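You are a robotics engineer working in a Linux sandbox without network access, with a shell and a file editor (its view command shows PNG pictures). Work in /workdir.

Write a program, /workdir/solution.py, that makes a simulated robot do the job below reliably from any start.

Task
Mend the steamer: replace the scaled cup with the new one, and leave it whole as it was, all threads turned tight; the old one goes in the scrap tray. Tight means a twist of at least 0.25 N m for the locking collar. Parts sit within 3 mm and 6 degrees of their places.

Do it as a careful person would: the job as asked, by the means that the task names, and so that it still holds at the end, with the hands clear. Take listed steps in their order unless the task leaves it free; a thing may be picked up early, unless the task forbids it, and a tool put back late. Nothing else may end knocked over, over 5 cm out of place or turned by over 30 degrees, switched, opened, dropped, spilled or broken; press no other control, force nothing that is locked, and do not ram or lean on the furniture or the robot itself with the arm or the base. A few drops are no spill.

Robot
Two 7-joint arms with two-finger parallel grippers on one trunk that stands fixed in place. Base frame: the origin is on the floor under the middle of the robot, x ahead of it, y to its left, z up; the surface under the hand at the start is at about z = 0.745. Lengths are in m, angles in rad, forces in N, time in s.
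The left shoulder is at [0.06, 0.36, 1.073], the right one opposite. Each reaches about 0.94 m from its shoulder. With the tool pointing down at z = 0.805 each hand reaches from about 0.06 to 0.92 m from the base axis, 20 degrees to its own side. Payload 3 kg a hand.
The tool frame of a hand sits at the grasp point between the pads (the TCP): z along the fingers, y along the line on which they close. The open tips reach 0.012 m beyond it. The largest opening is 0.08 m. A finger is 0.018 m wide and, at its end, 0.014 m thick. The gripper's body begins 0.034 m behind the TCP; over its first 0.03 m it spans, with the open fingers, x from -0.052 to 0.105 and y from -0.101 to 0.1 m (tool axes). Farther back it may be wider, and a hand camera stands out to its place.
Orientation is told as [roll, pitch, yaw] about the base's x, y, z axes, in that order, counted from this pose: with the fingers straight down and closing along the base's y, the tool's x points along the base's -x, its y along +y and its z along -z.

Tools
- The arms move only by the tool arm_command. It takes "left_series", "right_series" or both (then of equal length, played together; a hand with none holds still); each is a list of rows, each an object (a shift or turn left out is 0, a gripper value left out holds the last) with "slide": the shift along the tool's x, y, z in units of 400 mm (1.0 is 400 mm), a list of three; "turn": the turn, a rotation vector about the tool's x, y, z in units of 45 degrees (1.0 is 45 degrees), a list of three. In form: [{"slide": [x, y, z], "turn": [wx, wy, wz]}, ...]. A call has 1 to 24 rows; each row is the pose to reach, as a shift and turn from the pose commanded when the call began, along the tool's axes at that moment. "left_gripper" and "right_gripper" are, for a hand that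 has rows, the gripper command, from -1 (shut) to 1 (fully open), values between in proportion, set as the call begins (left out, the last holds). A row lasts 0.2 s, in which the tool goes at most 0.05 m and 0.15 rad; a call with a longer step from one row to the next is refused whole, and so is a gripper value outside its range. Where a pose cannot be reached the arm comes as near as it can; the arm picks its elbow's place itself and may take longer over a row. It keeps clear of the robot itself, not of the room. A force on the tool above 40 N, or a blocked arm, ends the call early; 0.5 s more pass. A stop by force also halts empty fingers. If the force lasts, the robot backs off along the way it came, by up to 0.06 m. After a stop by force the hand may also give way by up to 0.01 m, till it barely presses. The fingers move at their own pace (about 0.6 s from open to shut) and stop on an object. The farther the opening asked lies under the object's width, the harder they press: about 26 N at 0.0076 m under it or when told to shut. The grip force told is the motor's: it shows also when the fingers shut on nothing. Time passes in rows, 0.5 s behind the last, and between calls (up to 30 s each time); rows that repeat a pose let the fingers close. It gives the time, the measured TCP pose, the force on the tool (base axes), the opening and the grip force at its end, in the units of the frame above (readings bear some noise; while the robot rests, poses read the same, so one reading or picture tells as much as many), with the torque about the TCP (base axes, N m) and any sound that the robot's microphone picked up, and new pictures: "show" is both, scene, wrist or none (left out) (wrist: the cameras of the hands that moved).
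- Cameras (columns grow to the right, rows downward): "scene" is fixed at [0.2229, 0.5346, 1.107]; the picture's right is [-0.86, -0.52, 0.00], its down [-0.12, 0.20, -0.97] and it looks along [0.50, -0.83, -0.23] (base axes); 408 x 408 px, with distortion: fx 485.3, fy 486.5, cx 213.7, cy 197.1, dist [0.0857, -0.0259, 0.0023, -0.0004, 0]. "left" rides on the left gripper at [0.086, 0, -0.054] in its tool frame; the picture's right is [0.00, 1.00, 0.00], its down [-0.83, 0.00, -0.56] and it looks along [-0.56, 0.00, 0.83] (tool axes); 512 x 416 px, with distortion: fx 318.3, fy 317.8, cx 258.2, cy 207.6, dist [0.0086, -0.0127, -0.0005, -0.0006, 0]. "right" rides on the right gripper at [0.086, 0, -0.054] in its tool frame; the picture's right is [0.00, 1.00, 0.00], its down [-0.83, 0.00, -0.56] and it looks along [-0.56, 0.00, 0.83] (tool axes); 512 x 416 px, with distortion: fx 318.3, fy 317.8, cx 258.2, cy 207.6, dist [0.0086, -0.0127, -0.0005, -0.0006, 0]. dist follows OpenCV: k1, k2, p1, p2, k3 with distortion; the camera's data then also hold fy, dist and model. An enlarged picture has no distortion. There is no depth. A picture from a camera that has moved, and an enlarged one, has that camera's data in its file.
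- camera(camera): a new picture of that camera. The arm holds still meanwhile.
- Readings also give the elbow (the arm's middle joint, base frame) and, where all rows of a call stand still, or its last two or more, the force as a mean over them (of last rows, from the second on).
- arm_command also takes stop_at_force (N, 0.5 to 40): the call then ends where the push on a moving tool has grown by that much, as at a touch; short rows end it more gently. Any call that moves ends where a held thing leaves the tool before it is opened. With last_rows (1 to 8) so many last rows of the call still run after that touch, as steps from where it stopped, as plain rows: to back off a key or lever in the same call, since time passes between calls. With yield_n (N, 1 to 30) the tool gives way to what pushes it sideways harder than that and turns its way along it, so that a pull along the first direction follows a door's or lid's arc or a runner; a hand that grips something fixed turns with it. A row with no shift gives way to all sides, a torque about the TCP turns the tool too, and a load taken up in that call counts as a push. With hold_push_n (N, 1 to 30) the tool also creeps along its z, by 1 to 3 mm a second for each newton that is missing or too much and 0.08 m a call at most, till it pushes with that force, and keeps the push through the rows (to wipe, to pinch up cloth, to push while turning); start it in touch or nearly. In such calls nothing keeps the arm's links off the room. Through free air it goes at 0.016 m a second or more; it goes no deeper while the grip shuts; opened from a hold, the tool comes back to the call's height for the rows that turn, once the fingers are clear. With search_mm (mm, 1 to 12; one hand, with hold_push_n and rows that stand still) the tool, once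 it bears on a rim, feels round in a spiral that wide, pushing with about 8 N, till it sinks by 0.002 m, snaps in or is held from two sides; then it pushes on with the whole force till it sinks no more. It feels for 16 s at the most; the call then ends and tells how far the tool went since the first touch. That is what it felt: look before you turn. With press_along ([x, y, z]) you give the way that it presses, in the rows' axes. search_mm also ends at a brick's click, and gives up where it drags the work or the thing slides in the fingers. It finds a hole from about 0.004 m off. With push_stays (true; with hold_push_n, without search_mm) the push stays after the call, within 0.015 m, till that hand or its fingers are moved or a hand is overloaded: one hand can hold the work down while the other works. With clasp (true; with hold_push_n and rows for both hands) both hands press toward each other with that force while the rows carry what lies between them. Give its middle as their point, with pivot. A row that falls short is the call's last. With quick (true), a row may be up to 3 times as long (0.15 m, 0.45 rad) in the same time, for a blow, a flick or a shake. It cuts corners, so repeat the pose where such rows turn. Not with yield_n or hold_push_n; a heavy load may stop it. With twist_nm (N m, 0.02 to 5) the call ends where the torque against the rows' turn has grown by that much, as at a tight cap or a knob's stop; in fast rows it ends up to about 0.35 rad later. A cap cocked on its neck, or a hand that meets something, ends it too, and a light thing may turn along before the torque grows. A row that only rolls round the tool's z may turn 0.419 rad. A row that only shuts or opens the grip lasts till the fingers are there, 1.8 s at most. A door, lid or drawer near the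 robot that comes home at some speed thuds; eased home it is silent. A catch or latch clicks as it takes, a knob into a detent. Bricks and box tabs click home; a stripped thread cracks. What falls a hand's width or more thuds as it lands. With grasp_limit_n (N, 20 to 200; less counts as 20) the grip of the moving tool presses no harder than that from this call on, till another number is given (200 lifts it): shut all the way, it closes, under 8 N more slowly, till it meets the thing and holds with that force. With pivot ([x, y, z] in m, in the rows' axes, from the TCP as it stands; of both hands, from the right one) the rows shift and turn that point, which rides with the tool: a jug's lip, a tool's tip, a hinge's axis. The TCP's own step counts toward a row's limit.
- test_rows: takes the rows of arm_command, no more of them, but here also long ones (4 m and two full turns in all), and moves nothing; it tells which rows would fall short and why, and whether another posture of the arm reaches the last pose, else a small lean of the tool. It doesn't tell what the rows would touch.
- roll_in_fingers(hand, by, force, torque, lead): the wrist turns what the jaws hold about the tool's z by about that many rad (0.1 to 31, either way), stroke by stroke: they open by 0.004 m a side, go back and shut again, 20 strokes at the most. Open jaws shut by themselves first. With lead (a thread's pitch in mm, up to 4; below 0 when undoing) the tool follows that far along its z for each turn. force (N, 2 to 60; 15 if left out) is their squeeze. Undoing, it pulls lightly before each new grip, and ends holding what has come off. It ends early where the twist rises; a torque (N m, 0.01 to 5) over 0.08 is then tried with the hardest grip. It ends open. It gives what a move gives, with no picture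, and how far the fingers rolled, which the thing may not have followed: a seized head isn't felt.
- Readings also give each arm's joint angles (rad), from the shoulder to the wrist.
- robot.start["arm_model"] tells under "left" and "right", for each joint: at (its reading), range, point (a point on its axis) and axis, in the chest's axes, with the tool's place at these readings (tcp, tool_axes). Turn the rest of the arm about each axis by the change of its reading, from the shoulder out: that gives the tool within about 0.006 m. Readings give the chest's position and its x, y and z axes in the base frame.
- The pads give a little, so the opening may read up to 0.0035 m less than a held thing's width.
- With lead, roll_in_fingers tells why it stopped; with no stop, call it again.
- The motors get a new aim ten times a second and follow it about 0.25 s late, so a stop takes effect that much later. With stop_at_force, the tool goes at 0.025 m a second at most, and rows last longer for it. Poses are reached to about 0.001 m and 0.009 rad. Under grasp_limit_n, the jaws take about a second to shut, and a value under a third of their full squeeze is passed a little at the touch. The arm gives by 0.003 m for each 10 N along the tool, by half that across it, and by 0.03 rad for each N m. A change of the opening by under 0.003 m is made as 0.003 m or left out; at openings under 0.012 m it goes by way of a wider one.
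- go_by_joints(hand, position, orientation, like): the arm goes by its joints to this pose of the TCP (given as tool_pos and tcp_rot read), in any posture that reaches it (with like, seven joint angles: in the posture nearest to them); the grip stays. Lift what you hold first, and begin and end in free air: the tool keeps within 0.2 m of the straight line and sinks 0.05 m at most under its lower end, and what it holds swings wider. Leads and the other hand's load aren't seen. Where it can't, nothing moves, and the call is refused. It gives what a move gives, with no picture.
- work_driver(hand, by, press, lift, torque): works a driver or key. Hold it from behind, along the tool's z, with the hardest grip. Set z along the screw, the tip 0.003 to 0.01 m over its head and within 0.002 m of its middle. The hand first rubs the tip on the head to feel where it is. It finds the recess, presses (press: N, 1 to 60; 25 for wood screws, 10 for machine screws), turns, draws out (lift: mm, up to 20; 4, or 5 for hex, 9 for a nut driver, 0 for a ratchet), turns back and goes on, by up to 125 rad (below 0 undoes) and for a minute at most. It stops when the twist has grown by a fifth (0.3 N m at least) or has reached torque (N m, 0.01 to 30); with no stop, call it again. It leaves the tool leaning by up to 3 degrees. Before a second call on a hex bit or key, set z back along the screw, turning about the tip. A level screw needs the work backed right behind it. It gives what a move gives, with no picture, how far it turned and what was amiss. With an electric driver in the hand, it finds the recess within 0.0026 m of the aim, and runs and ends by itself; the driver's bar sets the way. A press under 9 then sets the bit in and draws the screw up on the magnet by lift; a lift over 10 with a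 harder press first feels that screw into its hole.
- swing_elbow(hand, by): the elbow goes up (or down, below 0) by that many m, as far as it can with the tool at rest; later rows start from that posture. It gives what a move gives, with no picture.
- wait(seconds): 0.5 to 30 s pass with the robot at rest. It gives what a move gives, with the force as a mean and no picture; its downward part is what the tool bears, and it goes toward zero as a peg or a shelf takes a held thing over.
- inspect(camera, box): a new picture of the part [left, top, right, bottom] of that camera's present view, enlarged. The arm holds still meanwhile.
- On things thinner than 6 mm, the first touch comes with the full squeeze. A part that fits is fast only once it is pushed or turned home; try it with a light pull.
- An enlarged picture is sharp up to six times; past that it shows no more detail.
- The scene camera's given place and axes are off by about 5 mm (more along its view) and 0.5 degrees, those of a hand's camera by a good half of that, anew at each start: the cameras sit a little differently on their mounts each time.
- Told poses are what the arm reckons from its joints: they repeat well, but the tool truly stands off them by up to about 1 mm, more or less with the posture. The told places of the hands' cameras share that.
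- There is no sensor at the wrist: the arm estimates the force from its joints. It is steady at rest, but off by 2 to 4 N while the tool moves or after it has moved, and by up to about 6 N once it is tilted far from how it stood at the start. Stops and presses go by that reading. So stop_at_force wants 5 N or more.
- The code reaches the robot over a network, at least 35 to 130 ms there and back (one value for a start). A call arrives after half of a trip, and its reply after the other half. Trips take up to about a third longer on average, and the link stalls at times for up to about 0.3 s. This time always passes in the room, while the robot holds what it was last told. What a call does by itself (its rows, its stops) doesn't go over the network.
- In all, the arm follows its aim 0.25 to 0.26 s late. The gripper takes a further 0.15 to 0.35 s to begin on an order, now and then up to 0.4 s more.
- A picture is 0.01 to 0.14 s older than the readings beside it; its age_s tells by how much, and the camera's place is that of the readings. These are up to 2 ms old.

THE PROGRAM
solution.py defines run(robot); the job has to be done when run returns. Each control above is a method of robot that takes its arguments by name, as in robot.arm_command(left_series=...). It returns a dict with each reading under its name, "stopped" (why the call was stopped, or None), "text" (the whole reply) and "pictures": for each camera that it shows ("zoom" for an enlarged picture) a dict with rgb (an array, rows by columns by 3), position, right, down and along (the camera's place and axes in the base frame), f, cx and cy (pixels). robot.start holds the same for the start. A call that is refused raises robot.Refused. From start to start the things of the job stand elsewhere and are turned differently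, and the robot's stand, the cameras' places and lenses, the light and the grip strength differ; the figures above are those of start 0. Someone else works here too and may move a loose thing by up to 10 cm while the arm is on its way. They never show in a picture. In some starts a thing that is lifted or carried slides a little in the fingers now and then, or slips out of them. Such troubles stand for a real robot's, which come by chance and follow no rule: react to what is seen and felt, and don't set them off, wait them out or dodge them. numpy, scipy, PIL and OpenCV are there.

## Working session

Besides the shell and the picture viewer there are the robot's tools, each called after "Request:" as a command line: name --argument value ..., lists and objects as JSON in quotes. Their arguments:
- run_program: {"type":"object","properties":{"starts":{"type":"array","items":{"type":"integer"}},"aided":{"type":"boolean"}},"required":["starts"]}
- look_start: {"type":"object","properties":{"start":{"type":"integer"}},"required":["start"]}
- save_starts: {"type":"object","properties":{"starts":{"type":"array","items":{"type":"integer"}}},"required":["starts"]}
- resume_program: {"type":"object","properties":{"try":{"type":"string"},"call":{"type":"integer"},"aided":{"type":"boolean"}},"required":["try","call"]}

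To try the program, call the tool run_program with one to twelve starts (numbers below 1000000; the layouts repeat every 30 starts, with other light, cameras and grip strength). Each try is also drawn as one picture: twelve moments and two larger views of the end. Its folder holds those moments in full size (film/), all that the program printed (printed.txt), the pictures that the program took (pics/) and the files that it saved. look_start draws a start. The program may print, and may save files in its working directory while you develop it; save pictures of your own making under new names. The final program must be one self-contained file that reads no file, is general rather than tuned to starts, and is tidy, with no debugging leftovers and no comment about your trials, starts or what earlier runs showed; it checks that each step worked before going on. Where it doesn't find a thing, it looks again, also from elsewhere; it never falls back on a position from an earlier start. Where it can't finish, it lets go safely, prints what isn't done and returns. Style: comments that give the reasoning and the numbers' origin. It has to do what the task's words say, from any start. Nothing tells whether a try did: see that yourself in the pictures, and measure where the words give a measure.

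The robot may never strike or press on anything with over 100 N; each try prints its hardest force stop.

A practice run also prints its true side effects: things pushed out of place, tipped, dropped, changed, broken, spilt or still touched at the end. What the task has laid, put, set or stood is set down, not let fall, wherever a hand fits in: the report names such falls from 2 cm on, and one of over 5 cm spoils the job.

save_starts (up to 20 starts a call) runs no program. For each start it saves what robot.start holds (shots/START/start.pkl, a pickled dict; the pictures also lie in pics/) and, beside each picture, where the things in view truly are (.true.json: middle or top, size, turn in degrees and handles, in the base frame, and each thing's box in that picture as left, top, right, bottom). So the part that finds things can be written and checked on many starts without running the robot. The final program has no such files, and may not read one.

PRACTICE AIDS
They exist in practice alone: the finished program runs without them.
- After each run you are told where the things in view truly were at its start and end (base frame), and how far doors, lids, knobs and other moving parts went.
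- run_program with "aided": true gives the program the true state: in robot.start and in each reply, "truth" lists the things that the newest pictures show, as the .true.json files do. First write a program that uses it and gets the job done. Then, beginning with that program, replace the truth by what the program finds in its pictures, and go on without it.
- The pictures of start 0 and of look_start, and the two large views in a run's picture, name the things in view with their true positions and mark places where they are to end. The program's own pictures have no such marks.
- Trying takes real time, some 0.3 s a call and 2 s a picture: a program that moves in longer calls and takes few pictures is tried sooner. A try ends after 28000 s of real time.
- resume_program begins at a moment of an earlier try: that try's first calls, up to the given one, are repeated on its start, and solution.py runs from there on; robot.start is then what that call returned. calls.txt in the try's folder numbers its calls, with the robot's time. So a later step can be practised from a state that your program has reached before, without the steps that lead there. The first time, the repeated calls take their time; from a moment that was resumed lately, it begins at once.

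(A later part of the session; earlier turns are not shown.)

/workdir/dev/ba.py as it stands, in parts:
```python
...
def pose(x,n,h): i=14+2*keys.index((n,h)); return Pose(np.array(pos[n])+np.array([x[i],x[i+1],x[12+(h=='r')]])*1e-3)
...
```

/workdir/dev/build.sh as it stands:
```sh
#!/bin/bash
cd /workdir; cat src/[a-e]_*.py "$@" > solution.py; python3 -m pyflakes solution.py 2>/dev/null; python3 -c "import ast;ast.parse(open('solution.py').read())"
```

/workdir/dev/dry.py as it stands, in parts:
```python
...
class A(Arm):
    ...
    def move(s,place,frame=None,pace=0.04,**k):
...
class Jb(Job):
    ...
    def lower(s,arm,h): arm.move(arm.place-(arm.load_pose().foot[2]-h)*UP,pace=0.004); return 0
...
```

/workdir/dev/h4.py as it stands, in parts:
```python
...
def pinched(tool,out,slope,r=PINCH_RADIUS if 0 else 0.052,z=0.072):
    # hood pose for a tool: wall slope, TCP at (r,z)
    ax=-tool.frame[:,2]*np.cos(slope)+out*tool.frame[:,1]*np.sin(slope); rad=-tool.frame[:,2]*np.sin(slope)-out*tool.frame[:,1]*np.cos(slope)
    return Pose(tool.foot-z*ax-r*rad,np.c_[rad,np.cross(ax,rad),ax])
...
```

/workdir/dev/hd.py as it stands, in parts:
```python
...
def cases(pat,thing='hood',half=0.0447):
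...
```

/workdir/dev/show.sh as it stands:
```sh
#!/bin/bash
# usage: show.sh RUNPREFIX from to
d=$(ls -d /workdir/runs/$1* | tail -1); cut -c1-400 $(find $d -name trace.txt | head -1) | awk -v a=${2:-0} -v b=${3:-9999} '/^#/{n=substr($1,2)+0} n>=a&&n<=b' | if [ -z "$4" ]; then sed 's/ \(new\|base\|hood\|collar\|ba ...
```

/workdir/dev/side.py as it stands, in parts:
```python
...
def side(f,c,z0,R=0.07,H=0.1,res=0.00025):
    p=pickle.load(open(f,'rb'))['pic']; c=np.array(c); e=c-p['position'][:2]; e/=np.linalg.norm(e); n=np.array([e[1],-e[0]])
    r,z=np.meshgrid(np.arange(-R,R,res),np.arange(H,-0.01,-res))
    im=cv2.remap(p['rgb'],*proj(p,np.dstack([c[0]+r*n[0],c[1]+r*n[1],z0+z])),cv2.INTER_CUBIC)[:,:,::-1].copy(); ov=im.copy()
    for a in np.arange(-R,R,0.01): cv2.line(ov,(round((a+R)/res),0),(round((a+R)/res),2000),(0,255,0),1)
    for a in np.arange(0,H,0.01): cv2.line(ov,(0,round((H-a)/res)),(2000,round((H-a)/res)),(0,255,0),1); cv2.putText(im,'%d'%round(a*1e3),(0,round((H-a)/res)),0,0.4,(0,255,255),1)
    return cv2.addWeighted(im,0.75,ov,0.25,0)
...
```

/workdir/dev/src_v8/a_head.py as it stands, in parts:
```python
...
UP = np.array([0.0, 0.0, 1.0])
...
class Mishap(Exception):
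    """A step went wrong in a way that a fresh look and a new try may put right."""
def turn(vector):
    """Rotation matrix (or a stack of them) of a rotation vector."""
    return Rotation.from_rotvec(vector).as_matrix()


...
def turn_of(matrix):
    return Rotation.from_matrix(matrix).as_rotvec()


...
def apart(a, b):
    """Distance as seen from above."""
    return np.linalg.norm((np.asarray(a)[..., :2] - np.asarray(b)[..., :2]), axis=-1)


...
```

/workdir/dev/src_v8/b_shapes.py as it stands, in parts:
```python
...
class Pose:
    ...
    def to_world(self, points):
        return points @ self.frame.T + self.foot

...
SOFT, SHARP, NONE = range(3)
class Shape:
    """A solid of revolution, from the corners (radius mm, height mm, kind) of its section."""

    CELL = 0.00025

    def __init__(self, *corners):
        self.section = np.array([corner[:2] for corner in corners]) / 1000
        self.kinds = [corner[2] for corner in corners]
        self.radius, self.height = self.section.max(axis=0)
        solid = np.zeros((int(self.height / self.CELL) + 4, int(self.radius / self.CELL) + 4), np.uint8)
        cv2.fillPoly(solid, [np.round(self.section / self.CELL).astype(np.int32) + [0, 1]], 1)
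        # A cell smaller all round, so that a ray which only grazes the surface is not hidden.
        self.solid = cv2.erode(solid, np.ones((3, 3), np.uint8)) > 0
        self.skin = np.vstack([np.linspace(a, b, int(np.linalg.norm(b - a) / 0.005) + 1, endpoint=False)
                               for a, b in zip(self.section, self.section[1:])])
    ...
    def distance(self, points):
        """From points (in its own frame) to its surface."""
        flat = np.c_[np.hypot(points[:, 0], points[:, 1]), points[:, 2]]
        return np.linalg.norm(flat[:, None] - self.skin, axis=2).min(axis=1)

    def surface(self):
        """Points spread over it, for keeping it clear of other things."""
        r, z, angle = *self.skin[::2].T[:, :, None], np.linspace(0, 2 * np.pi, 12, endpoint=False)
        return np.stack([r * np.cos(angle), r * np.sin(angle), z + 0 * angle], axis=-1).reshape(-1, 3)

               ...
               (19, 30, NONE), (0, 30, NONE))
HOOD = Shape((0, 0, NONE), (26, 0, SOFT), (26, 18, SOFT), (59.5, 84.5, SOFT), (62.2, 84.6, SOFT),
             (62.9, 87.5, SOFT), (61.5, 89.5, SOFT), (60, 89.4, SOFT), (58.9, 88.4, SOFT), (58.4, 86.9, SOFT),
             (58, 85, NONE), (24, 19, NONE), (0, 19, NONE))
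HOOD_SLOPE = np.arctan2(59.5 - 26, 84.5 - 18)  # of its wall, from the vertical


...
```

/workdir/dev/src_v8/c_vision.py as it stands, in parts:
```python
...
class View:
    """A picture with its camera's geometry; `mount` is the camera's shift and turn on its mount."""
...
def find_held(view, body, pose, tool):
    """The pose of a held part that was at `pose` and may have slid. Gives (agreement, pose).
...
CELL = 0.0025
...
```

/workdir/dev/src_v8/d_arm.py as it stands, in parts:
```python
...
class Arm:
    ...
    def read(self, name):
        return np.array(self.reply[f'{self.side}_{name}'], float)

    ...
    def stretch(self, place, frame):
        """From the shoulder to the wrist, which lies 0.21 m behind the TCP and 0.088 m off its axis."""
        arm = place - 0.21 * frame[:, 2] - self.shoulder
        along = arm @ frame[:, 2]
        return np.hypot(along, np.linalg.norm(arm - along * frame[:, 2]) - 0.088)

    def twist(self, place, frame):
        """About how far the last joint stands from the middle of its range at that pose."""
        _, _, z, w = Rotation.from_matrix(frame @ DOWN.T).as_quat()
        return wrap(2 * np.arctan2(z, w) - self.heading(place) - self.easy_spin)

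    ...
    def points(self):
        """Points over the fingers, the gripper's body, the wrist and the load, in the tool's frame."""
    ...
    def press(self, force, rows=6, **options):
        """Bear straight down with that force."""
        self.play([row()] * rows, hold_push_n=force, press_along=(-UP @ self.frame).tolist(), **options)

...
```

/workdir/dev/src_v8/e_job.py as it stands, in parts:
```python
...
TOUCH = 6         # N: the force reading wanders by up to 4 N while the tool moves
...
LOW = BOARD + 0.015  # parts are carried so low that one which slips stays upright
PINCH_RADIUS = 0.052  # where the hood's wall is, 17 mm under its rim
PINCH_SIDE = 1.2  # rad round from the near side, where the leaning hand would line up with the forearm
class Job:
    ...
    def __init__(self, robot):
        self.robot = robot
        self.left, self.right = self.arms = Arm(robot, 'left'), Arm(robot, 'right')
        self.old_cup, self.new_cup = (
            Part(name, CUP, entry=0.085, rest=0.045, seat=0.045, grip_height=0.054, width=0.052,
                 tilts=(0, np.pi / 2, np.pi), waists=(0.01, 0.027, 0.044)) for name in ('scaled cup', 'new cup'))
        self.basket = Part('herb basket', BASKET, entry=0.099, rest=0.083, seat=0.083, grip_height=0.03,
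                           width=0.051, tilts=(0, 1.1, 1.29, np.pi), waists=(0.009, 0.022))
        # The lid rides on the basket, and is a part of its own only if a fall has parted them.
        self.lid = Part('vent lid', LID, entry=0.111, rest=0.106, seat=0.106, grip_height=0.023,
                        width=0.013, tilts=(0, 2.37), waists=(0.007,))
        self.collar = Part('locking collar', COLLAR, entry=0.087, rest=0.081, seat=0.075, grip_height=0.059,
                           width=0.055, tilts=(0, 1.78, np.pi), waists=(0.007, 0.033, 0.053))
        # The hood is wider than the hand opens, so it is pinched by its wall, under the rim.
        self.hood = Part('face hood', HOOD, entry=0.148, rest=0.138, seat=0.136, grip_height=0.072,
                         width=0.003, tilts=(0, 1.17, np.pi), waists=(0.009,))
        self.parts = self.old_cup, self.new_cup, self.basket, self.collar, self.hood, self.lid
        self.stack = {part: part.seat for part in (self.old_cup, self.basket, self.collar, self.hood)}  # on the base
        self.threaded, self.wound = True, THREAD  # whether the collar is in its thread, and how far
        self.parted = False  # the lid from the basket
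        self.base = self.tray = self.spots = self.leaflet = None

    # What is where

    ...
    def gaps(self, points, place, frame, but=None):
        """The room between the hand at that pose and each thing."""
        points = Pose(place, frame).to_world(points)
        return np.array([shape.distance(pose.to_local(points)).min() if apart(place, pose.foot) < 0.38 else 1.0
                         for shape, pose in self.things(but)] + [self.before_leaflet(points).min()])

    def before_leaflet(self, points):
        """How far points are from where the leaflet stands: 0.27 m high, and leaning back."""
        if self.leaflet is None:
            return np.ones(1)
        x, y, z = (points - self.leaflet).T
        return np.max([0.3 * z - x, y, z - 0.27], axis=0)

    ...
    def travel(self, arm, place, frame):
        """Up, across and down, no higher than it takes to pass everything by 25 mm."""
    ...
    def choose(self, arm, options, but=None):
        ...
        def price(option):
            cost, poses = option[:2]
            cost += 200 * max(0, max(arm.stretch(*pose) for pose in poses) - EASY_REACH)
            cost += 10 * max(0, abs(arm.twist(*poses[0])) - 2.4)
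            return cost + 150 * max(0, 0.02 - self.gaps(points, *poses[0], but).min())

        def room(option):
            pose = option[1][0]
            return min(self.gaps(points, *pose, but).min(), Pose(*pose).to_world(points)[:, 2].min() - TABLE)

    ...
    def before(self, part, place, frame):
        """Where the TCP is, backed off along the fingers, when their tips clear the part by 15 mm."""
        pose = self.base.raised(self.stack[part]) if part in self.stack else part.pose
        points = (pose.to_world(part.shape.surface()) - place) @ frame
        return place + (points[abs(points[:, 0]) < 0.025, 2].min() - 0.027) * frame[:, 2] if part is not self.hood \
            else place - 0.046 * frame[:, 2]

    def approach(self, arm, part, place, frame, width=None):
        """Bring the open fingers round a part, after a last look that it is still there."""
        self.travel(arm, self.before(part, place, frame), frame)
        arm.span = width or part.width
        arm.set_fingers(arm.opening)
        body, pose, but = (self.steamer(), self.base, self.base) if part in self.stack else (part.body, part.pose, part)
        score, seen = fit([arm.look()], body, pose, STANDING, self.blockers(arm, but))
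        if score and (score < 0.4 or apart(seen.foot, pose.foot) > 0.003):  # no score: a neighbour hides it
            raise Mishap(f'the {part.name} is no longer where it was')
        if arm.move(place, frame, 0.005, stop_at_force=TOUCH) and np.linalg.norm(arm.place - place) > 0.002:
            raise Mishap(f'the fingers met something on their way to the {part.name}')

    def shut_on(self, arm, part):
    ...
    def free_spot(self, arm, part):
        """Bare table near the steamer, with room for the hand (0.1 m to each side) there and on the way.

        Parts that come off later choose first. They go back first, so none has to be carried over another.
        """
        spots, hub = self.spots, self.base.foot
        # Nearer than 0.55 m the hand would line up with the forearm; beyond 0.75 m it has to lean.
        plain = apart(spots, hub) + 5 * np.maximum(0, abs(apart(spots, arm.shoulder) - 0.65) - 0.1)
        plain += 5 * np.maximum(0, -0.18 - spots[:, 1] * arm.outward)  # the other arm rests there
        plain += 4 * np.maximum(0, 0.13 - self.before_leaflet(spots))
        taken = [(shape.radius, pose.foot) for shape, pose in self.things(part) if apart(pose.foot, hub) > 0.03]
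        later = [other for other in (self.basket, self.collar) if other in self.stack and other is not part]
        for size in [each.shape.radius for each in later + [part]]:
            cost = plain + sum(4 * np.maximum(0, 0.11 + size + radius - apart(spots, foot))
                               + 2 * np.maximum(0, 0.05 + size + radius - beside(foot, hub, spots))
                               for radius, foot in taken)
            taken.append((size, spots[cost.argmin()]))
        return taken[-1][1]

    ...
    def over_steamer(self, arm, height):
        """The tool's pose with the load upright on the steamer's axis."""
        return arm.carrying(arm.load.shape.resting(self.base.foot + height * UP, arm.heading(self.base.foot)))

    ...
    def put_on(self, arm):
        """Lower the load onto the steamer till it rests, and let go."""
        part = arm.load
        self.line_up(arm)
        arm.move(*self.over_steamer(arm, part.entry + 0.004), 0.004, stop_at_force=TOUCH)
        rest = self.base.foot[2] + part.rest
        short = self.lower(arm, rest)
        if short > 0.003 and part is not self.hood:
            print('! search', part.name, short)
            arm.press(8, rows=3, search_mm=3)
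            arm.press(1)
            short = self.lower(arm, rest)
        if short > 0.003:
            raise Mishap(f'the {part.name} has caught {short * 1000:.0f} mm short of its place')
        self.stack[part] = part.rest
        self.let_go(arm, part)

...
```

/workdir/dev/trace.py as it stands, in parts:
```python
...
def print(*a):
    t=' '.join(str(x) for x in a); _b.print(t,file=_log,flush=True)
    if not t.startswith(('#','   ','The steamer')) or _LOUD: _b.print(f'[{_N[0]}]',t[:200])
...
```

```bash
cd /workdir && cat > dev/h6.py <<'EOF'
__name__='x'
exec(open('/workdir/dev/h4.py').read())
from multiprocessing import Pool
C=[c for c in cases('047_* 05[78]_*') if c['run'][4:]!='start144' or c['n']<100]
def hood(p,knee=SOFT,inner=SOFT):
    r0,h0,rk,zk,rt,Rc,zc,rho=p
    bead=[(Rc+rho*np.cos(a),zc+rho*np.sin(a),SOFT if a<1.5 else inner) for a in np.radians([-70,-35,0,35,70,110,145,180,215])]
    return Shape((0,0,NONE),(r0,0,SOFT),(r0,h0,SOFT),(rk,zk,knee),(rt,zc-rho,SOFT),*bead,(rt-2,zc-rho,NONE),(rk-2,zk,NONE),(r0-2,h0+1,NONE),(0,h0+1,NONE))
P=[26.4,20,55,70,61,60.6,87.2,2.3]
V={'soft':hood(P),'sharp':hood(P,SHARP),'sharp72':hood([26.4,20,56.1,72,61,60.6,87.2,2.3],SHARP),'sharp68':hood([26.4,20,53.9,68,61,60.6,87.2,2.3],SHARP),'sharp74':hood([26.4,20,57.2,74,61,60.6,87.2,2.3],SHARP),'fat':hood([26.4,20,55,70,61,60.6,87.0,2.6],SHARP),'thin':hood([26.4,20,55,70,61,60.8,87.4,2.0],SHARP)}
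def one(a):
    k,i=a; c=C[i]; v=View(c['pic'],c['mount']); T=c['tool']; out=1 if pinched(T,1,.47).tilt<pinched(T,-1,.47).tilt else -1
    pr=pinched(T,out,np.radians(29.7),.0535,.071); s,po=find_held(v,[(V[k],0.)],pr,T)
    return [s,*((po.to_world(.0447*UP)-c['true'])*1e3),np.degrees(po.tilt)-c['tilt']]
with Pool(os.cpu_count()) as pool:
    for k in V:
        E=np.array(pool.map(one,[(k,i) for i in range(len(C))])); print(k,len(E),E.mean(0).round(2),E.std(0).round(2),(abs(E[:,3]+.5)>1.8).sum(),flush=True)
EOF
nproc; time OMP_NUM_THREADS=1 python3 dev/h6.py; W=240 dev/show.sh 058_start154 190 208 t | sed 's/ \(new\|sca\|tray\|hood\|collar\)=[^ ]* [^ ]* [^ ]*//g' | cut -c1-230
```

```text
2
#190 283.5 r go<fetch<put_in [0.4789 0.0003 0.7985] [0.00 0.00 0.71] F [-1 0 -0] Tz 0.01 w 0.0497 el -0.25 q[0.4 0.5 0.3 2.2 -0.3 0.5 0.2] 
#191 285.1 r go<travel<pass_low [0.5730 -0.0157 0.7988] [-0.00 -0.00 0.59] F [-1 -0 -0] Tz 0.05 w 0.0497 el -0.26 q[0.3 0.6 0.2 1.9 -0.3 0.6 0.2] 
#192 287.0 r go<travel<line_up [0.5730 -0.0156 0.8937] [-0.00 -0.00 0.59] F [-1 -1 -0] Tz 0.05 w 0.0497 el -0.27 q[0.3 0.5 0.3 2.0 -0.2 0.8 0.1] 
#193 288.9 r go<travel<line_up [0.7112 -0.0392 0.8971] [0.00 0.01 0.46] F [-2 -0 -0] Tz 0.09 w 0.0497 el -0.27 q[0.3 0.8 0.2 1.4 -0.2 1.0 0.1] 
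#194 pic right line_up<put_on<put_in basket=[0.710 -0.040 0.882]y-94 lid=[0.710 -0.040 0.904]y-95 base=[0.711 -0.040 0.796]y-89
       find_held 0.70 [0.7115 -0.0392 0.8675] tilt 0.4  shift [-0.1 0.2 -0.4]
       fit 0.84 [0.7122 -0.0388 0.7533]
#195 290.2 r go<travel<line_up [0.7116 -0.0386 0.8930] [0.00 0.01 0.46] F [-1 -2 -1] Tz -0.06 w 0.0497 el -0.26 q[0.3 0.8 0.2 1.4 -0.2 1.0 0.1] 
#196 291.4 r put_on<put_in<attempt [0.7124 -0.0385 0.8853] [-0.01 0.01 0.46] F [-1 -1 -1] Tz -0.06 w 0.0497 el -0.26 q[0.3 0.8 0.2 1.4 -0.2 1.0 0.1] 
#197 293.3 r lower<put_on<put_in [0.7127 -0.0375 0.8701] [-0.01 0.00 0.46] F [-2 0 -0] Tz -0.08 w 0.0497 el -0.26 q[0.3 0.8 0.2 1.4 -0.2 1.0 0.1] stopped in row 7 (right hand): force
#198 294.5 r lower<put_on<put_in [0.7128 -0.0372 0.8701] [-0.01 0.00 0.46] F [-2 0 0] Tz 0.03 w 0.0497 el -0.26 q[0.3 0.8 0.2 1.4 -0.2 1.0 0.1] stopped in row 3 (right hand): force
! search herb basket 0.004204502870733484
#199 311.6 r press<put_on<put_in [0.7118 -0.0396 0.8700] [-0.02 -0.00 0.56] F [-3 1 9] Tz -0.04 w 0.0497 el -0.26 q[0.3 0.8 0.2 1.4 -0.2 0.9 0.0] the right tool went since the first touch: [-0.0011, -0.0019, 0.0001]
#200 313.4 r press<put_on<put_in [0.7111 -0.0406 0.8703] [-0.02 0.00 0.54] F [-1 -0 0] Tz -0.13 w 0.0497 el -0.26 q[0.3 0.8 0.2 1.4 -0.2 0.9 0.0] 
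#201 314.5 r lower<put_on<put_in [0.7115 -0.0404 0.8702] [-0.02 0.01 0.54] F [-1 -1 -0] Tz -0.16 w 0.0497 el -0.26 q[0.3 0.8 0.2 1.4 -0.2 0.9 0.0] stopped in row 3 (right hand): force
#202 315.7 r lower<put_on<put_in [0.7116 -0.0402 0.8701] [-0.02 0.01 0.54] F [-0 -2 -0] Tz -0.17 w 0.0497 el -0.26 q[0.3 0.8 0.2 1.4 -0.2 0.9 0.0] stopped in row 3 (right hand): force
put on the herb basket: the herb basket has caught 4 mm short of its place
#203 317.2 l back_off<attempt<run [0.3403 0.3802 1.1430] [0.00 0.00 -0.00] F [-0 0 0] Tz 0.11 w 0.0724 el 0.37 q[0.0 -0.9 -0.1 2.6 -0.1 1.4 -0.0] 
#204 319.2 r back_off<attempt<run [0.7114 -0.0405 0.9101] [-0.02 0.01 0.54] F [-2 -2 -1] Tz -0.11 w 0.0497 el -0.27 q[0.3 0.7 0.2 1.4 -0.2 1.0 0.0] 
#205 320.3 r go<travel<line_up [0.7124 -0.0377 0.8975] [-0.00 0.01 0.45] F [-2 -2 0] Tz -0.05 w 0.0497 el -0.26 q[0.3 0.8 0.2 1.4 -0.2 1.0 0.1] 
#206 pic right line_up<put_on<put_in basket=[0.711 -0.039 0.879]y-94 lid=[0.711 -0.039 0.900]y-95 base=[0.711 -0.042 0.796]y-92
       find_held 0.69 [0.7130 -0.0373 0.8641] tilt 0.9  shift [-0.6 0.4 3.8]
       fit 0.84 [0.7126 -0.0407 0.7536]
#207 321.6 r go<travel<line_up [0.7120 -0.0409 0.8957] [-0.01 0.02 0.45] F [-2 -1 -0] Tz -0.07 w 0.0497 el -0.26 q[0.3 0.8 0.2 1.4 -0.2 1.0 0.1] 
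#208 pic right line_up<put_on<put_in basket=[0.711 -0.042 0.877]y-94 lid=[0.711 -0.042 0.899]y-95 base=[0.711 -0.042 0.796]y-92
       find_held 0.69 [0.7124 -0.0410 0.8623] tilt 0.4  shift [0.1 -0.1 -0.0]
       fit 0.84 [0.7124 -0.0408 0.7534]Traceback (most recent call last):
  File "/workdir/dev/h6.py", line 17, in <module>
    E=np.array(pool.map(one,[(k,i) for i in range(len(C))])); print(k,len(E),E.mean(0).round(2),E.std(0).round(2),(abs(E[:,3]+.5)>1.8).sum(),flush=True)
               ~~~~~~~~^^^^^^^^^^^^^^^^^^^^^^^^^^^^^^^^^^^^
    return self._map_async(func, iterable, mapstar, chunksize).get()
           ~~~~~~~~~~~~~~~~~~~~~~~~~~~~~~~~~~~~~~~~~~~~~~~~~~~~~~~^^
    raise self._value
    put(task)
    ~~~^^^^^^
    self._send_bytes(_ForkingPickler.dumps(obj))
                     ~~~~~~~~~~~~~~~~~~~~~^^^^^
    cls(buf, protocol).dump(obj)
    ~~~~~~~~~~~~~~~~~~~~~~~^^^^^
_pickle.PicklingError: Can't pickle <function one at 0x7faf31c93920>: import of module 'x' failed

real	0m2.252s
user	0m2.022s
sys	0m0.227s
```

```bash
cd /workdir && sed -i "s/^from multiprocessing import Pool/from multiprocessing import Pool; __name__='__main__'/" dev/h6.py && time OMP_NUM_THREADS=1 python3 dev/h6.py
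```

```text
soft 103 [ 0.67  0.06  0.23 -0.6  -0.18] [0.04 0.79 0.92 1.15 0.32] 12
sharp 103 [ 0.6   0.11  0.26 -0.57 -0.15] [0.04 0.86 0.85 1.12 0.34] 12
sharp72 103 [ 0.6   0.12  0.24 -0.55 -0.17] [0.04 0.82 0.85 1.01 0.34] 9
sharp68 103 [ 0.6   0.1   0.25 -0.67 -0.18] [0.04 0.82 0.88 1.2  0.33] 14
sharp74 103 [ 0.64  0.04  0.24 -0.58 -0.15] [0.04 0.83 0.87 1.17 0.34] 14
fat 103 [ 0.64  0.07  0.28 -0.65 -0.03] [0.05 0.81 0.82 1.11 0.39] 13
thin 103 [ 0.57  0.08  0.18 -0.27 -0.07] [0.03 0.82 0.87 1.02 0.35] 9
real	1m28.782s
user	2m47.224s
sys	0m3.503s
```

```bash
cd /workdir && cat > dev/h7.py <<'EOF'
src=open('/workdir/dev/h6.py').read().split("V={")[0]; exec(src)
SH=hood(P); NEAR=[0]
_o=View.outline
def outline(self,body,pose,*a,**k):
    p,n=_o(self,body,pose,*a,**k); keep=np.linalg.norm(pose.to_world(p)-self.eye,axis=1)>NEAR[0]; return p[keep],n[keep]
View.outline=outline
def one(a):
    NEAR[0],i=a; c=C[i]; v=View(c['pic'],c['mount']); T=c['tool']; out=1 if pinched(T,1,.47).tilt<pinched(T,-1,.47).tilt else -1
    pr=pinched(T,out,np.radians(29.7),.0535,.071); s,po=find_held(v,[(SH,0.)],pr,T)
    return [s,*((po.to_world(.0447*UP)-c['true'])*1e3),np.degrees(po.tilt)-c['tilt']]
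with Pool(2) as pool:
    for k in (.05,.065,.08,.1):
        E=np.array(pool.map(one,[(k,i) for i in range(len(C))])); print(k,len(E),E.mean(0).round(2),E.std(0).round(2),(abs(E[:,3]-np.median(E[:,3]))>1.8).sum(),abs(E[:,1:3]).max().round(1),flush=True)
EOF
time OMP_NUM_THREADS=1 python3 dev/h7.py
```

```text
0.05 103 [ 0.67  0.06  0.23 -0.6  -0.18] [0.04 0.79 0.92 1.15 0.32] 12 3.1
0.065 103 [ 0.68  0.05  0.24 -0.53 -0.18] [0.04 0.8  0.88 1.11 0.34] 11 2.8
0.08 103 [ 0.74  0.24  0.26 -0.81 -0.2 ] [0.04 0.78 0.98 1.2  0.31] 14 2.7
0.1 103 [ 0.74  0.18  0.16 -0.49 -0.12] [0.05 0.81 0.91 1.11 0.3 ] 10 2.8
real	0m53.364s
user	1m35.529s
sys	0m2.402s
```

```bash
cd /workdir && cat > /tmp/p1.py <<'EOF'
import sys; sys.path.insert(0,'dev'); from ed import *
sub(B,'''HOOD = Shape((0, 0, NONE), (26, 0, SOFT), (26, 18, SOFT), (59.5, 84.5, SOFT), (62.2, 84.6, SOFT),
             (62.9, 87.5, SOFT), (61.5, 89.5, SOFT), (60, 89.4, SOFT), (58.9, 88.4, SOFT), (58.4, 86.9, SOFT),
             (58, 85, NONE), (24, 19, NONE), (0, 19, NONE))
HOOD_SLOPE = np.arctan2(59.5 - 26, 84.5 - 18)  # of its wall, from the vertical
''','''HOOD = Shape((0, 0, NONE), (26.4, 0, SOFT), (26.4, 20, SOFT), (55, 70, SOFT), (61, 84.9, SOFT),
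             (62.5, 85.9, SOFT), (62.9, 87.2, SOFT), (62.5, 88.5, SOFT), (61.4, 89.4, SOFT), (59.8, 89.4, SOFT),
             (58.7, 88.5, SOFT), (58.3, 87.2, SOFT), (58.7, 85.9, SOFT), (59, 84.9, NONE), (53, 70, NONE),
             (24.4, 21, NONE), (0, 21, NONE))
HOOD_SLOPE = np.arctan2(55 - 26.4, 70 - 20)  # of its wall, from the vertical
''')
sub(B,'''    CELL = 0.00025

''','''    CELL = 0.00025
    ROSE = np.array([way(np.arange(48) * np.pi / 24) for way in (np.cos, np.sin)])  # directions in the section

''')
sub(B,'''        """From points (in its own frame) to its surface."""
        flat = np.c_[np.hypot(points[:, 0], points[:, 1]), points[:, 2]]
        return np.linalg.norm(flat[:, None] - self.skin, axis=2).min(axis=1)
''','''        """From points (in its own frame) to its convex hull, so that a hollow does not count as room."""
        flat = np.c_[np.hypot(points[:, 0], points[:, 1]), points[:, 2]]
        return (flat @ self.ROSE - (self.section @ self.ROSE).max(axis=0)).max(axis=1)
''')
sub(J,"PINCH_RADIUS = 0.052  # where the hood's wall is, 17 mm under its rim","PINCH_RADIUS = 0.0535  # where the hood's wall is, 18 mm under its rim")
sub(J,"seat=0.136, grip_height=0.072,","seat=0.136, grip_height=0.071,")
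sub(J,'''        self.base = self.tray = self.spots = self.leaflet = None
''','''        self.base = self.tray = self.spots = self.leaflet = None
        self.bumps = []  # grips on the way to which the hand has met something
''')
sub(J,'''            cost += 10 * max(0, abs(arm.twist(*poses[0])) - 2.4)
''','''            cost += 10 * max(0, abs(arm.twist(*poses[0])) - 2.4)
            cost += 10 * sum(apart(place, poses[0][0]) < 0.015 and np.linalg.norm(turn_of(frame.T @ poses[0][1])) < 0.3
                             for place, frame in self.bumps)
''')
sub(J,'''> 0.002:
            raise Mishap(f'the fingers met something on their way to the {part.name}')''','''> 0.002:
            self.bumps.append((place, frame))
            raise Mishap(f'the hand met something on its way to the {part.name}')''')
sub(J,'''        plain += 4 * np.maximum(0, 0.13 - self.before_leaflet(spots))
''','''        plain += 20 * np.maximum(0, (spots - hub)[:, 1] * arm.outward - 0.36)  # the table ends at a wall
        plain += 4 * np.maximum(0, 0.13 - self.before_leaflet(spots))
''')
sub(J,'''        arm.move(*self.over_steamer(arm, part.entry + 0.004), 0.004, stop_at_force=TOUCH)
        rest = self.base.foot[2] + part.rest
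        short = self.lower(arm, rest)
        if short > 0.003 and part is not self.hood:
            print('! search', part.name, short)
            arm.press(8, rows=3, search_mm=3)
            arm.press(1)
            short = self.lower(arm, rest)
        if short > 0.003:
''','''        place, frame = self.over_steamer(arm, part.entry + 0.004)
        rest, allowed = self.base.foot[2] + part.rest, min(0.005, (part.entry - part.rest) / 2)
        # The push of a search would tip the hood in its pinch, so that is dabbed on round its aim instead.
        ring = [turn(angle * UP) @ [0.002, 0, 0] for angle in np.radians([0, 180, 60, 240, 120, 300])]
        for shift in [0.0] + (ring if part is self.hood else []):
            arm.move(place + shift, frame, 0.004, stop_at_force=TOUCH)
            short = self.lower(arm, rest)
            if short < allowed:
                break
            print('! caught', part.name, short)
        if short > allowed and part is not self.hood:
            arm.press(8, rows=3, search_mm=3)
            arm.press(1)
            short = self.lower(arm, rest)
        if short > allowed:
''')
EOF
python3 /tmp/p1.py && dev/build.sh dev/trace.py && cat dev/dry.py | head -70
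```

```text
# kinematic dry run of the carries over all layouts
import sys,json,glob,pickle,numpy as np,cv2
from multiprocessing import Pool
src=''.join(open(f).read() for f in sorted(glob.glob('/workdir/src/[a-e]_*.py'))); exec(src)
class Rob:
    def __init__(s): s.start=pickle.load(open('/workdir/shots/0/start.pkl','rb'))
class A(Arm):
    place=frame=width=None
    def init(s,job):
        s.job=job; s.place=s.shoulder+[0.28,0,0.07]; s.frame=facing(0); s.width=0.08; s.calibrated=True
    def move(s,place,frame=None,pace=0.04,**k):
        frame=s.frame if frame is None else frame; a=s.place; n=int(np.linalg.norm(place-a)/0.01)+1; ax=s.swing(place,frame)[1]
        for i in range(1,n+1):
            s.place,s.frame=a+(place-a)*i/n,ax(i/n)
            if s.load:
                f=s.load_pose().foot; s.job.path.append((s.load.name,f,np.linalg.norm(place-a)/n/pace*0.2))
                if apart(f,s.job.base.foot)>0.05:
                    pts=s.points(); s.job.gap=min(s.job.gap,s.job.gaps(pts,s.place,s.frame).min())
        s.job.stretch=max(s.job.stretch,s.stretch(place,frame)); return False
    def reaches(s,*a): return True
    def tuck_elbow(s): pass
    def look(s): return None
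    def set_fingers(s,o): s.width=max(o,s.span)
    def roll(s,*a,**k): return False,0
class Jb(Job):
    def see_steamer(s,a): pass
    def see_tray(s,a): pass
    def see_part(s,a,p): pass
    def see_load(s,a,v): pass
    def steamer_in(s,a,v): return True
    def scrapped(s,a): return True
    def lower(s,arm,h): arm.move(arm.place-(arm.load_pose().foot[2]-h)*UP,pace=0.004); return 0
    def approach(s,arm,part,place,frame,width=None):
        s.travel(arm,s.before(part,place,frame),frame); arm.span=part.width; arm.move(place,frame)
    def unscrew(s,arm):
        s.stack[s.collar]=s.collar.rest; place=s.base.foot+(0.081+0.059)*UP; h=arm.heading(place)+arm.easy_spin+STROKE/2
        arm.place,arm.frame=place,facing(h); arm.width=arm.span=0.055; s.threaded=False
        s.take_up(arm,s.collar,COLLAR.resting(s.base.raised(s.collar.rest).foot,h))
def layout(n):
    T={}
    for f in glob.glob(f'/workdir/shots/{n}/pics/*.true.json'):
        d=json.load(open(f)); d=d if isinstance(d,list) else d.get('things',d)
        for t in d: T[t['name']]=t
    g=lambda n:np.array((T[n].get('centre') or T[n].get('middle'))[:2])
    return g('locking collar' if 'locking collar' in T else 'face hood'),g('new cup')
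def one(n):
    S,N=layout(n); r=Rob(); j=Jb(r); j.left,j.right=j.arms=A(r,'left'),A(r,'right')
    for a in j.arms: a.init(j)
    j.base=Pose([*S,BOARD]); j.tray=np.array([*(S+[-.085,-.275]),TRAY_FLOOR]); j.new_cup.pose=Pose([*N,BOARD]); j.leaflet=j.base.foot+[.155,.14,0]
    g=lattice(np.arange(.25,1.0,.01),np.arange(-.75,.75,.01),[TABLE]); d=abs(g[:,:2]-(S-.02))-[.15,.34]
    seen=(g[:,0]>0.345+0.2*abs(g[:,1]))&(abs(g[:,1])<0.49+0.25*(g[:,0]-0.5))
    wood=seen&(np.linalg.norm(np.maximum(d,0),axis=1)>0.055); board=(d<-0.045).all(axis=1)
    g[board,2]=BOARD; j.spots=g[wood|(board&BOARDS)]
    j.path=[]; j.gap=j.stretch=1.0; j.stretch=0; parked={}; err=''
    try:
        for p in (j.hood,j.collar,j.basket): j.take_off(p); parked[p.name]=p.pose.foot
        j.scrap()
        for p in (j.new_cup,j.basket,j.collar,j.hood): j.put_in(p)
    except Mishap as e: err=str(e)
    high={p.name[-6:]:round(float(sum(t for m,f,t in j.path if m==p.name and f[2]>BOARD+0.04 and apart(f,S)>0.03)),1) for p in j.parts[:5]}
    im=np.full((230,380,3),255,np.uint8); P=lambda p:(int(190-p[1]*300),int(310-p[0]*300))
    for p in j.spots: cv2.circle(im,P(p),1,(200,230,250),-1)
    cv2.circle(im,P(S),19,(0,0,0),1); cv2.circle(im,P(j.tray),18,(0,0,255),1); cv2.circle(im,P(N),8,(90,90,90),2)
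    for m,f,t in j.path: cv2.circle(im,P(f),1,(0,0,255) if f[2]>BOARD+0.04 else (150,150,150),-1)
    for (m,f),r,c in zip(parked.items(),(63,38,26),((220,120,0),(160,60,220),(0,160,0))): cv2.circle(im,P(f),int(r*.3),c,2)
    cv2.putText(im,str(n),(4,14),0,.5,(0,0,0))
    return n,high,round(j.gap,3),round(j.stretch,3),err,im
BOARDS=len(sys.argv)>1
if __name__=='__main__':
    R=Pool(2).map(one,range(30))
```

```bash
cd /workdir && python3 - <<'EOF'
s=open('dev/dry.py').read()
s=s.replace("s.travel(arm,s.before(part,place,frame),frame); arm.span=part.width; arm.move(place,frame)","s.travel(arm,s.before(part,place,frame),frame); arm.span=part.width; arm.move(place,frame)\n        if part is s.new_cup: s.note=(arm.side[0],round(float(s.gaps(arm.points(),place,frame,part).min()),3),round(float(arm.stretch(place,frame)),3),round(float(np.arccos(-frame[2,2])),2))")
s=s.replace("return n,high,round(j.gap,3)","return n,(j.note,list(high.values())),round(j.gap,3)").replace("j.path=[];","j.note=None; j.path=[];")
open('dev/dry.py','w').write(s)
EOF
time OMP_NUM_THREADS=1 python3 dev/dry.py
```

```text
/workdir/dev/dry.py:35: RuntimeWarning: invalid value encountered in arccos
  if part is s.new_cup: s.note=(arm.side[0],round(float(s.gaps(arm.points(),place,frame,part).min()),3),round(float(arm.stretch(place,frame)),3),round(float(np.arccos(-frame[2,2])),2))
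/workdir/dev/dry.py:35: RuntimeWarning: invalid value encountered in arccos
  if part is s.new_cup: s.note=(arm.side[0],round(float(s.gaps(arm.points(),place,frame,part).min()),3),round(float(arm.stretch(place,frame)),3),round(float(np.arccos(-frame[2,2])),2))
Traceback (most recent call last):
  File "/workdir/dev/dry.py", line 72, in <module>
    for r in R: print(r[0],list(r[1].values()),*r[2:5])
                                ^^^^^^^^^^^
AttributeError: 'tuple' object has no attribute 'values'

real	0m41.293s
user	1m12.898s
sys	0m0.180s
```

View /workdir/dev/m.png

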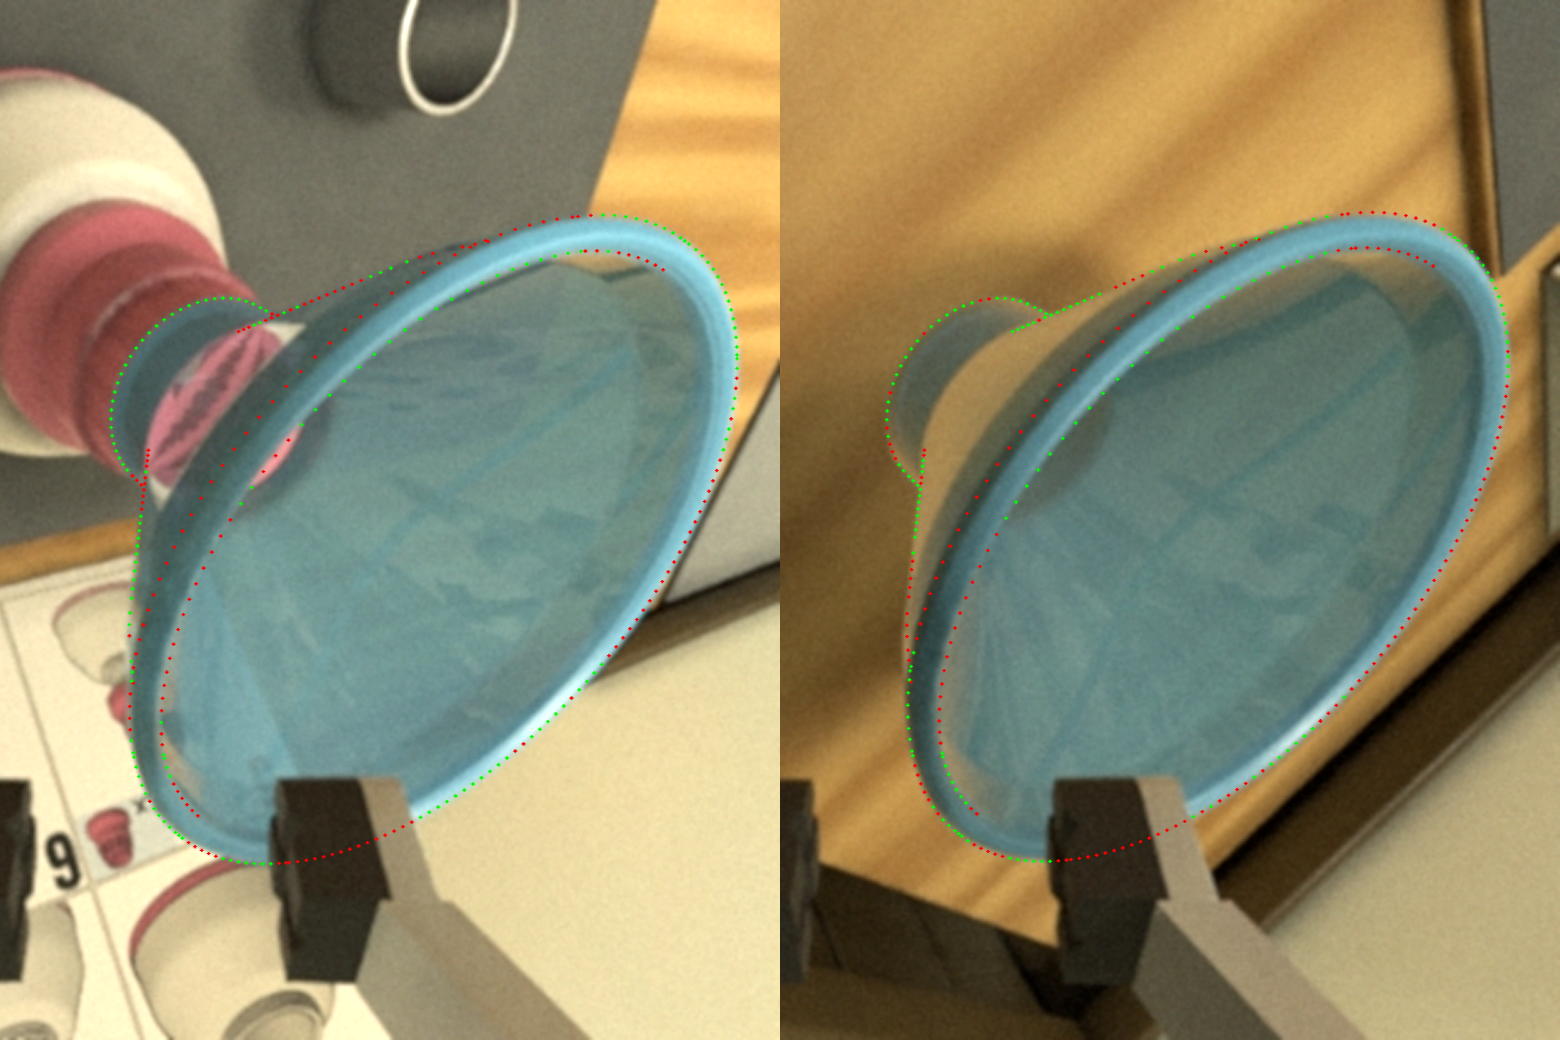

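```bash
cd /workdir && sed -i 's/print(r\[0\],list(r\[1\].values()),/print(r[0],*r[1],/; s/np.arccos(-frame\[2,2\])/np.arccos(min(1,-frame[2,2]))/' dev/dry.py && OMP_NUM_THREADS=1 python3 dev/dry.py
```

```text
0 ('r', 0.051, 0.69, 0.16) [2.7, 1.5, 2.7, 3.5, 3.5] 0.01 0.69 
1 ('r', 0.007, 0.697, 0.64) [2.7, 1.9, 2.5, 3.5, 3.4] 0.01 0.715 
2 ('l', 0.025, 0.553, 0.0) [2.7, 1.1, 2.7, 3.5, 3.5] 0.011 0.692 
3 ('l', 0.021, 0.644, 0.0) [2.7, 1.2, 4.1, 3.5, 3.3] 0.011 0.664 
4 ('l', 0.073, 0.58, 0.0) [2.7, 1.2, 5.8, 3.5, 3.3] 0.011 0.677 
5 ('l', 0.082, 0.571, 0.0) [2.7, 1.2, 5.8, 3.5, 3.3] 0.011 0.677 
6 ('l', 0.021, 0.699, 0.08) [2.4, 1.4, 2.5, 3.3, 3.4] 0.011 0.709 
7 ('l', 0.035, 0.54, 0.0) [2.7, 1.1, 2.7, 3.5, 3.3] 0.011 0.692 
8 ('l', 0.088, 0.452, 0.0) [2.7, 1.2, 5.3, 11.2, 3.4] 0.01 0.717 
9 ('l', 0.024, 0.593, 0.0) [2.7, 1.2, 2.7, 3.6, 3.4] 0.011 0.661 
10 ('l', 0.024, 0.542, 0.0) [2.7, 1.1, 3.3, 3.6, 3.4] 0.011 0.685 
11 ('l', 0.018, 0.616, 0.0) [2.7, 1.4, 3.0, 3.5, 3.4] 0.011 0.687 
12 ('l', 0.083, 0.497, 0.0) [2.7, 1.2, 3.1, 3.5, 3.4] 0.011 0.685 
13 ('l', 0.047, 0.531, 0.0) [2.7, 1.2, 2.7, 3.5, 3.4] 0.011 0.692 
14 ('l', 0.029, 0.577, 0.0) [2.7, 1.2, 2.7, 3.6, 3.4] 0.011 0.694 
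15 ('l', 0.064, 0.517, 0.24) [2.7, 1.2, 2.7, 3.5, 3.5] 0.01 0.698 
16 ('l', 0.059, 0.49, 0.0) [2.7, 1.2, 3.1, 3.5, 3.6] 0.011 0.685 
17 ('l', 0.02, 0.587, 0.0) [2.7, 1.3, 2.7, 3.5, 3.4] 0.011 0.701 
18 ('l', 0.038, 0.53, 0.0) [2.7, 1.1, 2.7, 3.6, 3.3] 0.011 0.694 
19 ('l', 0.027, 0.641, 0.16) [2.7, 1.3, 2.7, 3.5, 3.4] 0.01 0.689 
20 ('r', 0.019, 0.671, 0.0) [2.7, 1.3, 4.6, 3.4, 3.3] 0.011 0.671 
21 ('l', 0.092, 0.603, 0.16) [2.7, 1.2, 2.7, 3.5, 3.5] 0.01 0.689 
22 ('l', 0.022, 0.551, 0.08) [2.7, 1.1, 4.7, 3.4, 3.3] 0.011 0.617 
23 ('r', 0.024, 0.685, 0.0) [2.7, 1.4, 4.0, 3.2, 3.3] 0.011 0.689 
24 ('l', 0.058, 0.566, 0.0) [2.7, 1.2, 3.0, 3.5, 3.4] 0.011 0.687 
25 ('l', 0.027, 0.615, 0.0) [2.7, 1.3, 4.7, 3.4, 3.3] 0.011 0.635 
26 ('r', 0.032, 0.693, 0.24) [2.7, 1.6, 2.7, 3.6, 3.5] 0.01 0.693 
27 ('l', 0.063, 0.602, 0.0) [2.7, 1.3, 2.7, 3.6, 3.4] 0.011 0.661 
28 ('l', 0.064, 0.577, 0.16) [2.7, 1.2, 2.7, 3.5, 3.5] 0.01 0.689 
29 ('l', 0.022, 0.588, 0.0) [2.7, 1.2, 2.7, 3.5, 3.5] 0.011 0.701 Traceback (most recent call last):
  File "/workdir/dev/dry.py", line 73, in <module>
    print('mean',np.mean([list(r[1].values()) for r in R],axis=0).round(2),'min gap',min(r[2] for r in R))
                               ^^^^^^^^^^^
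AttributeError: 'tuple' object has no attribute 'values'
```

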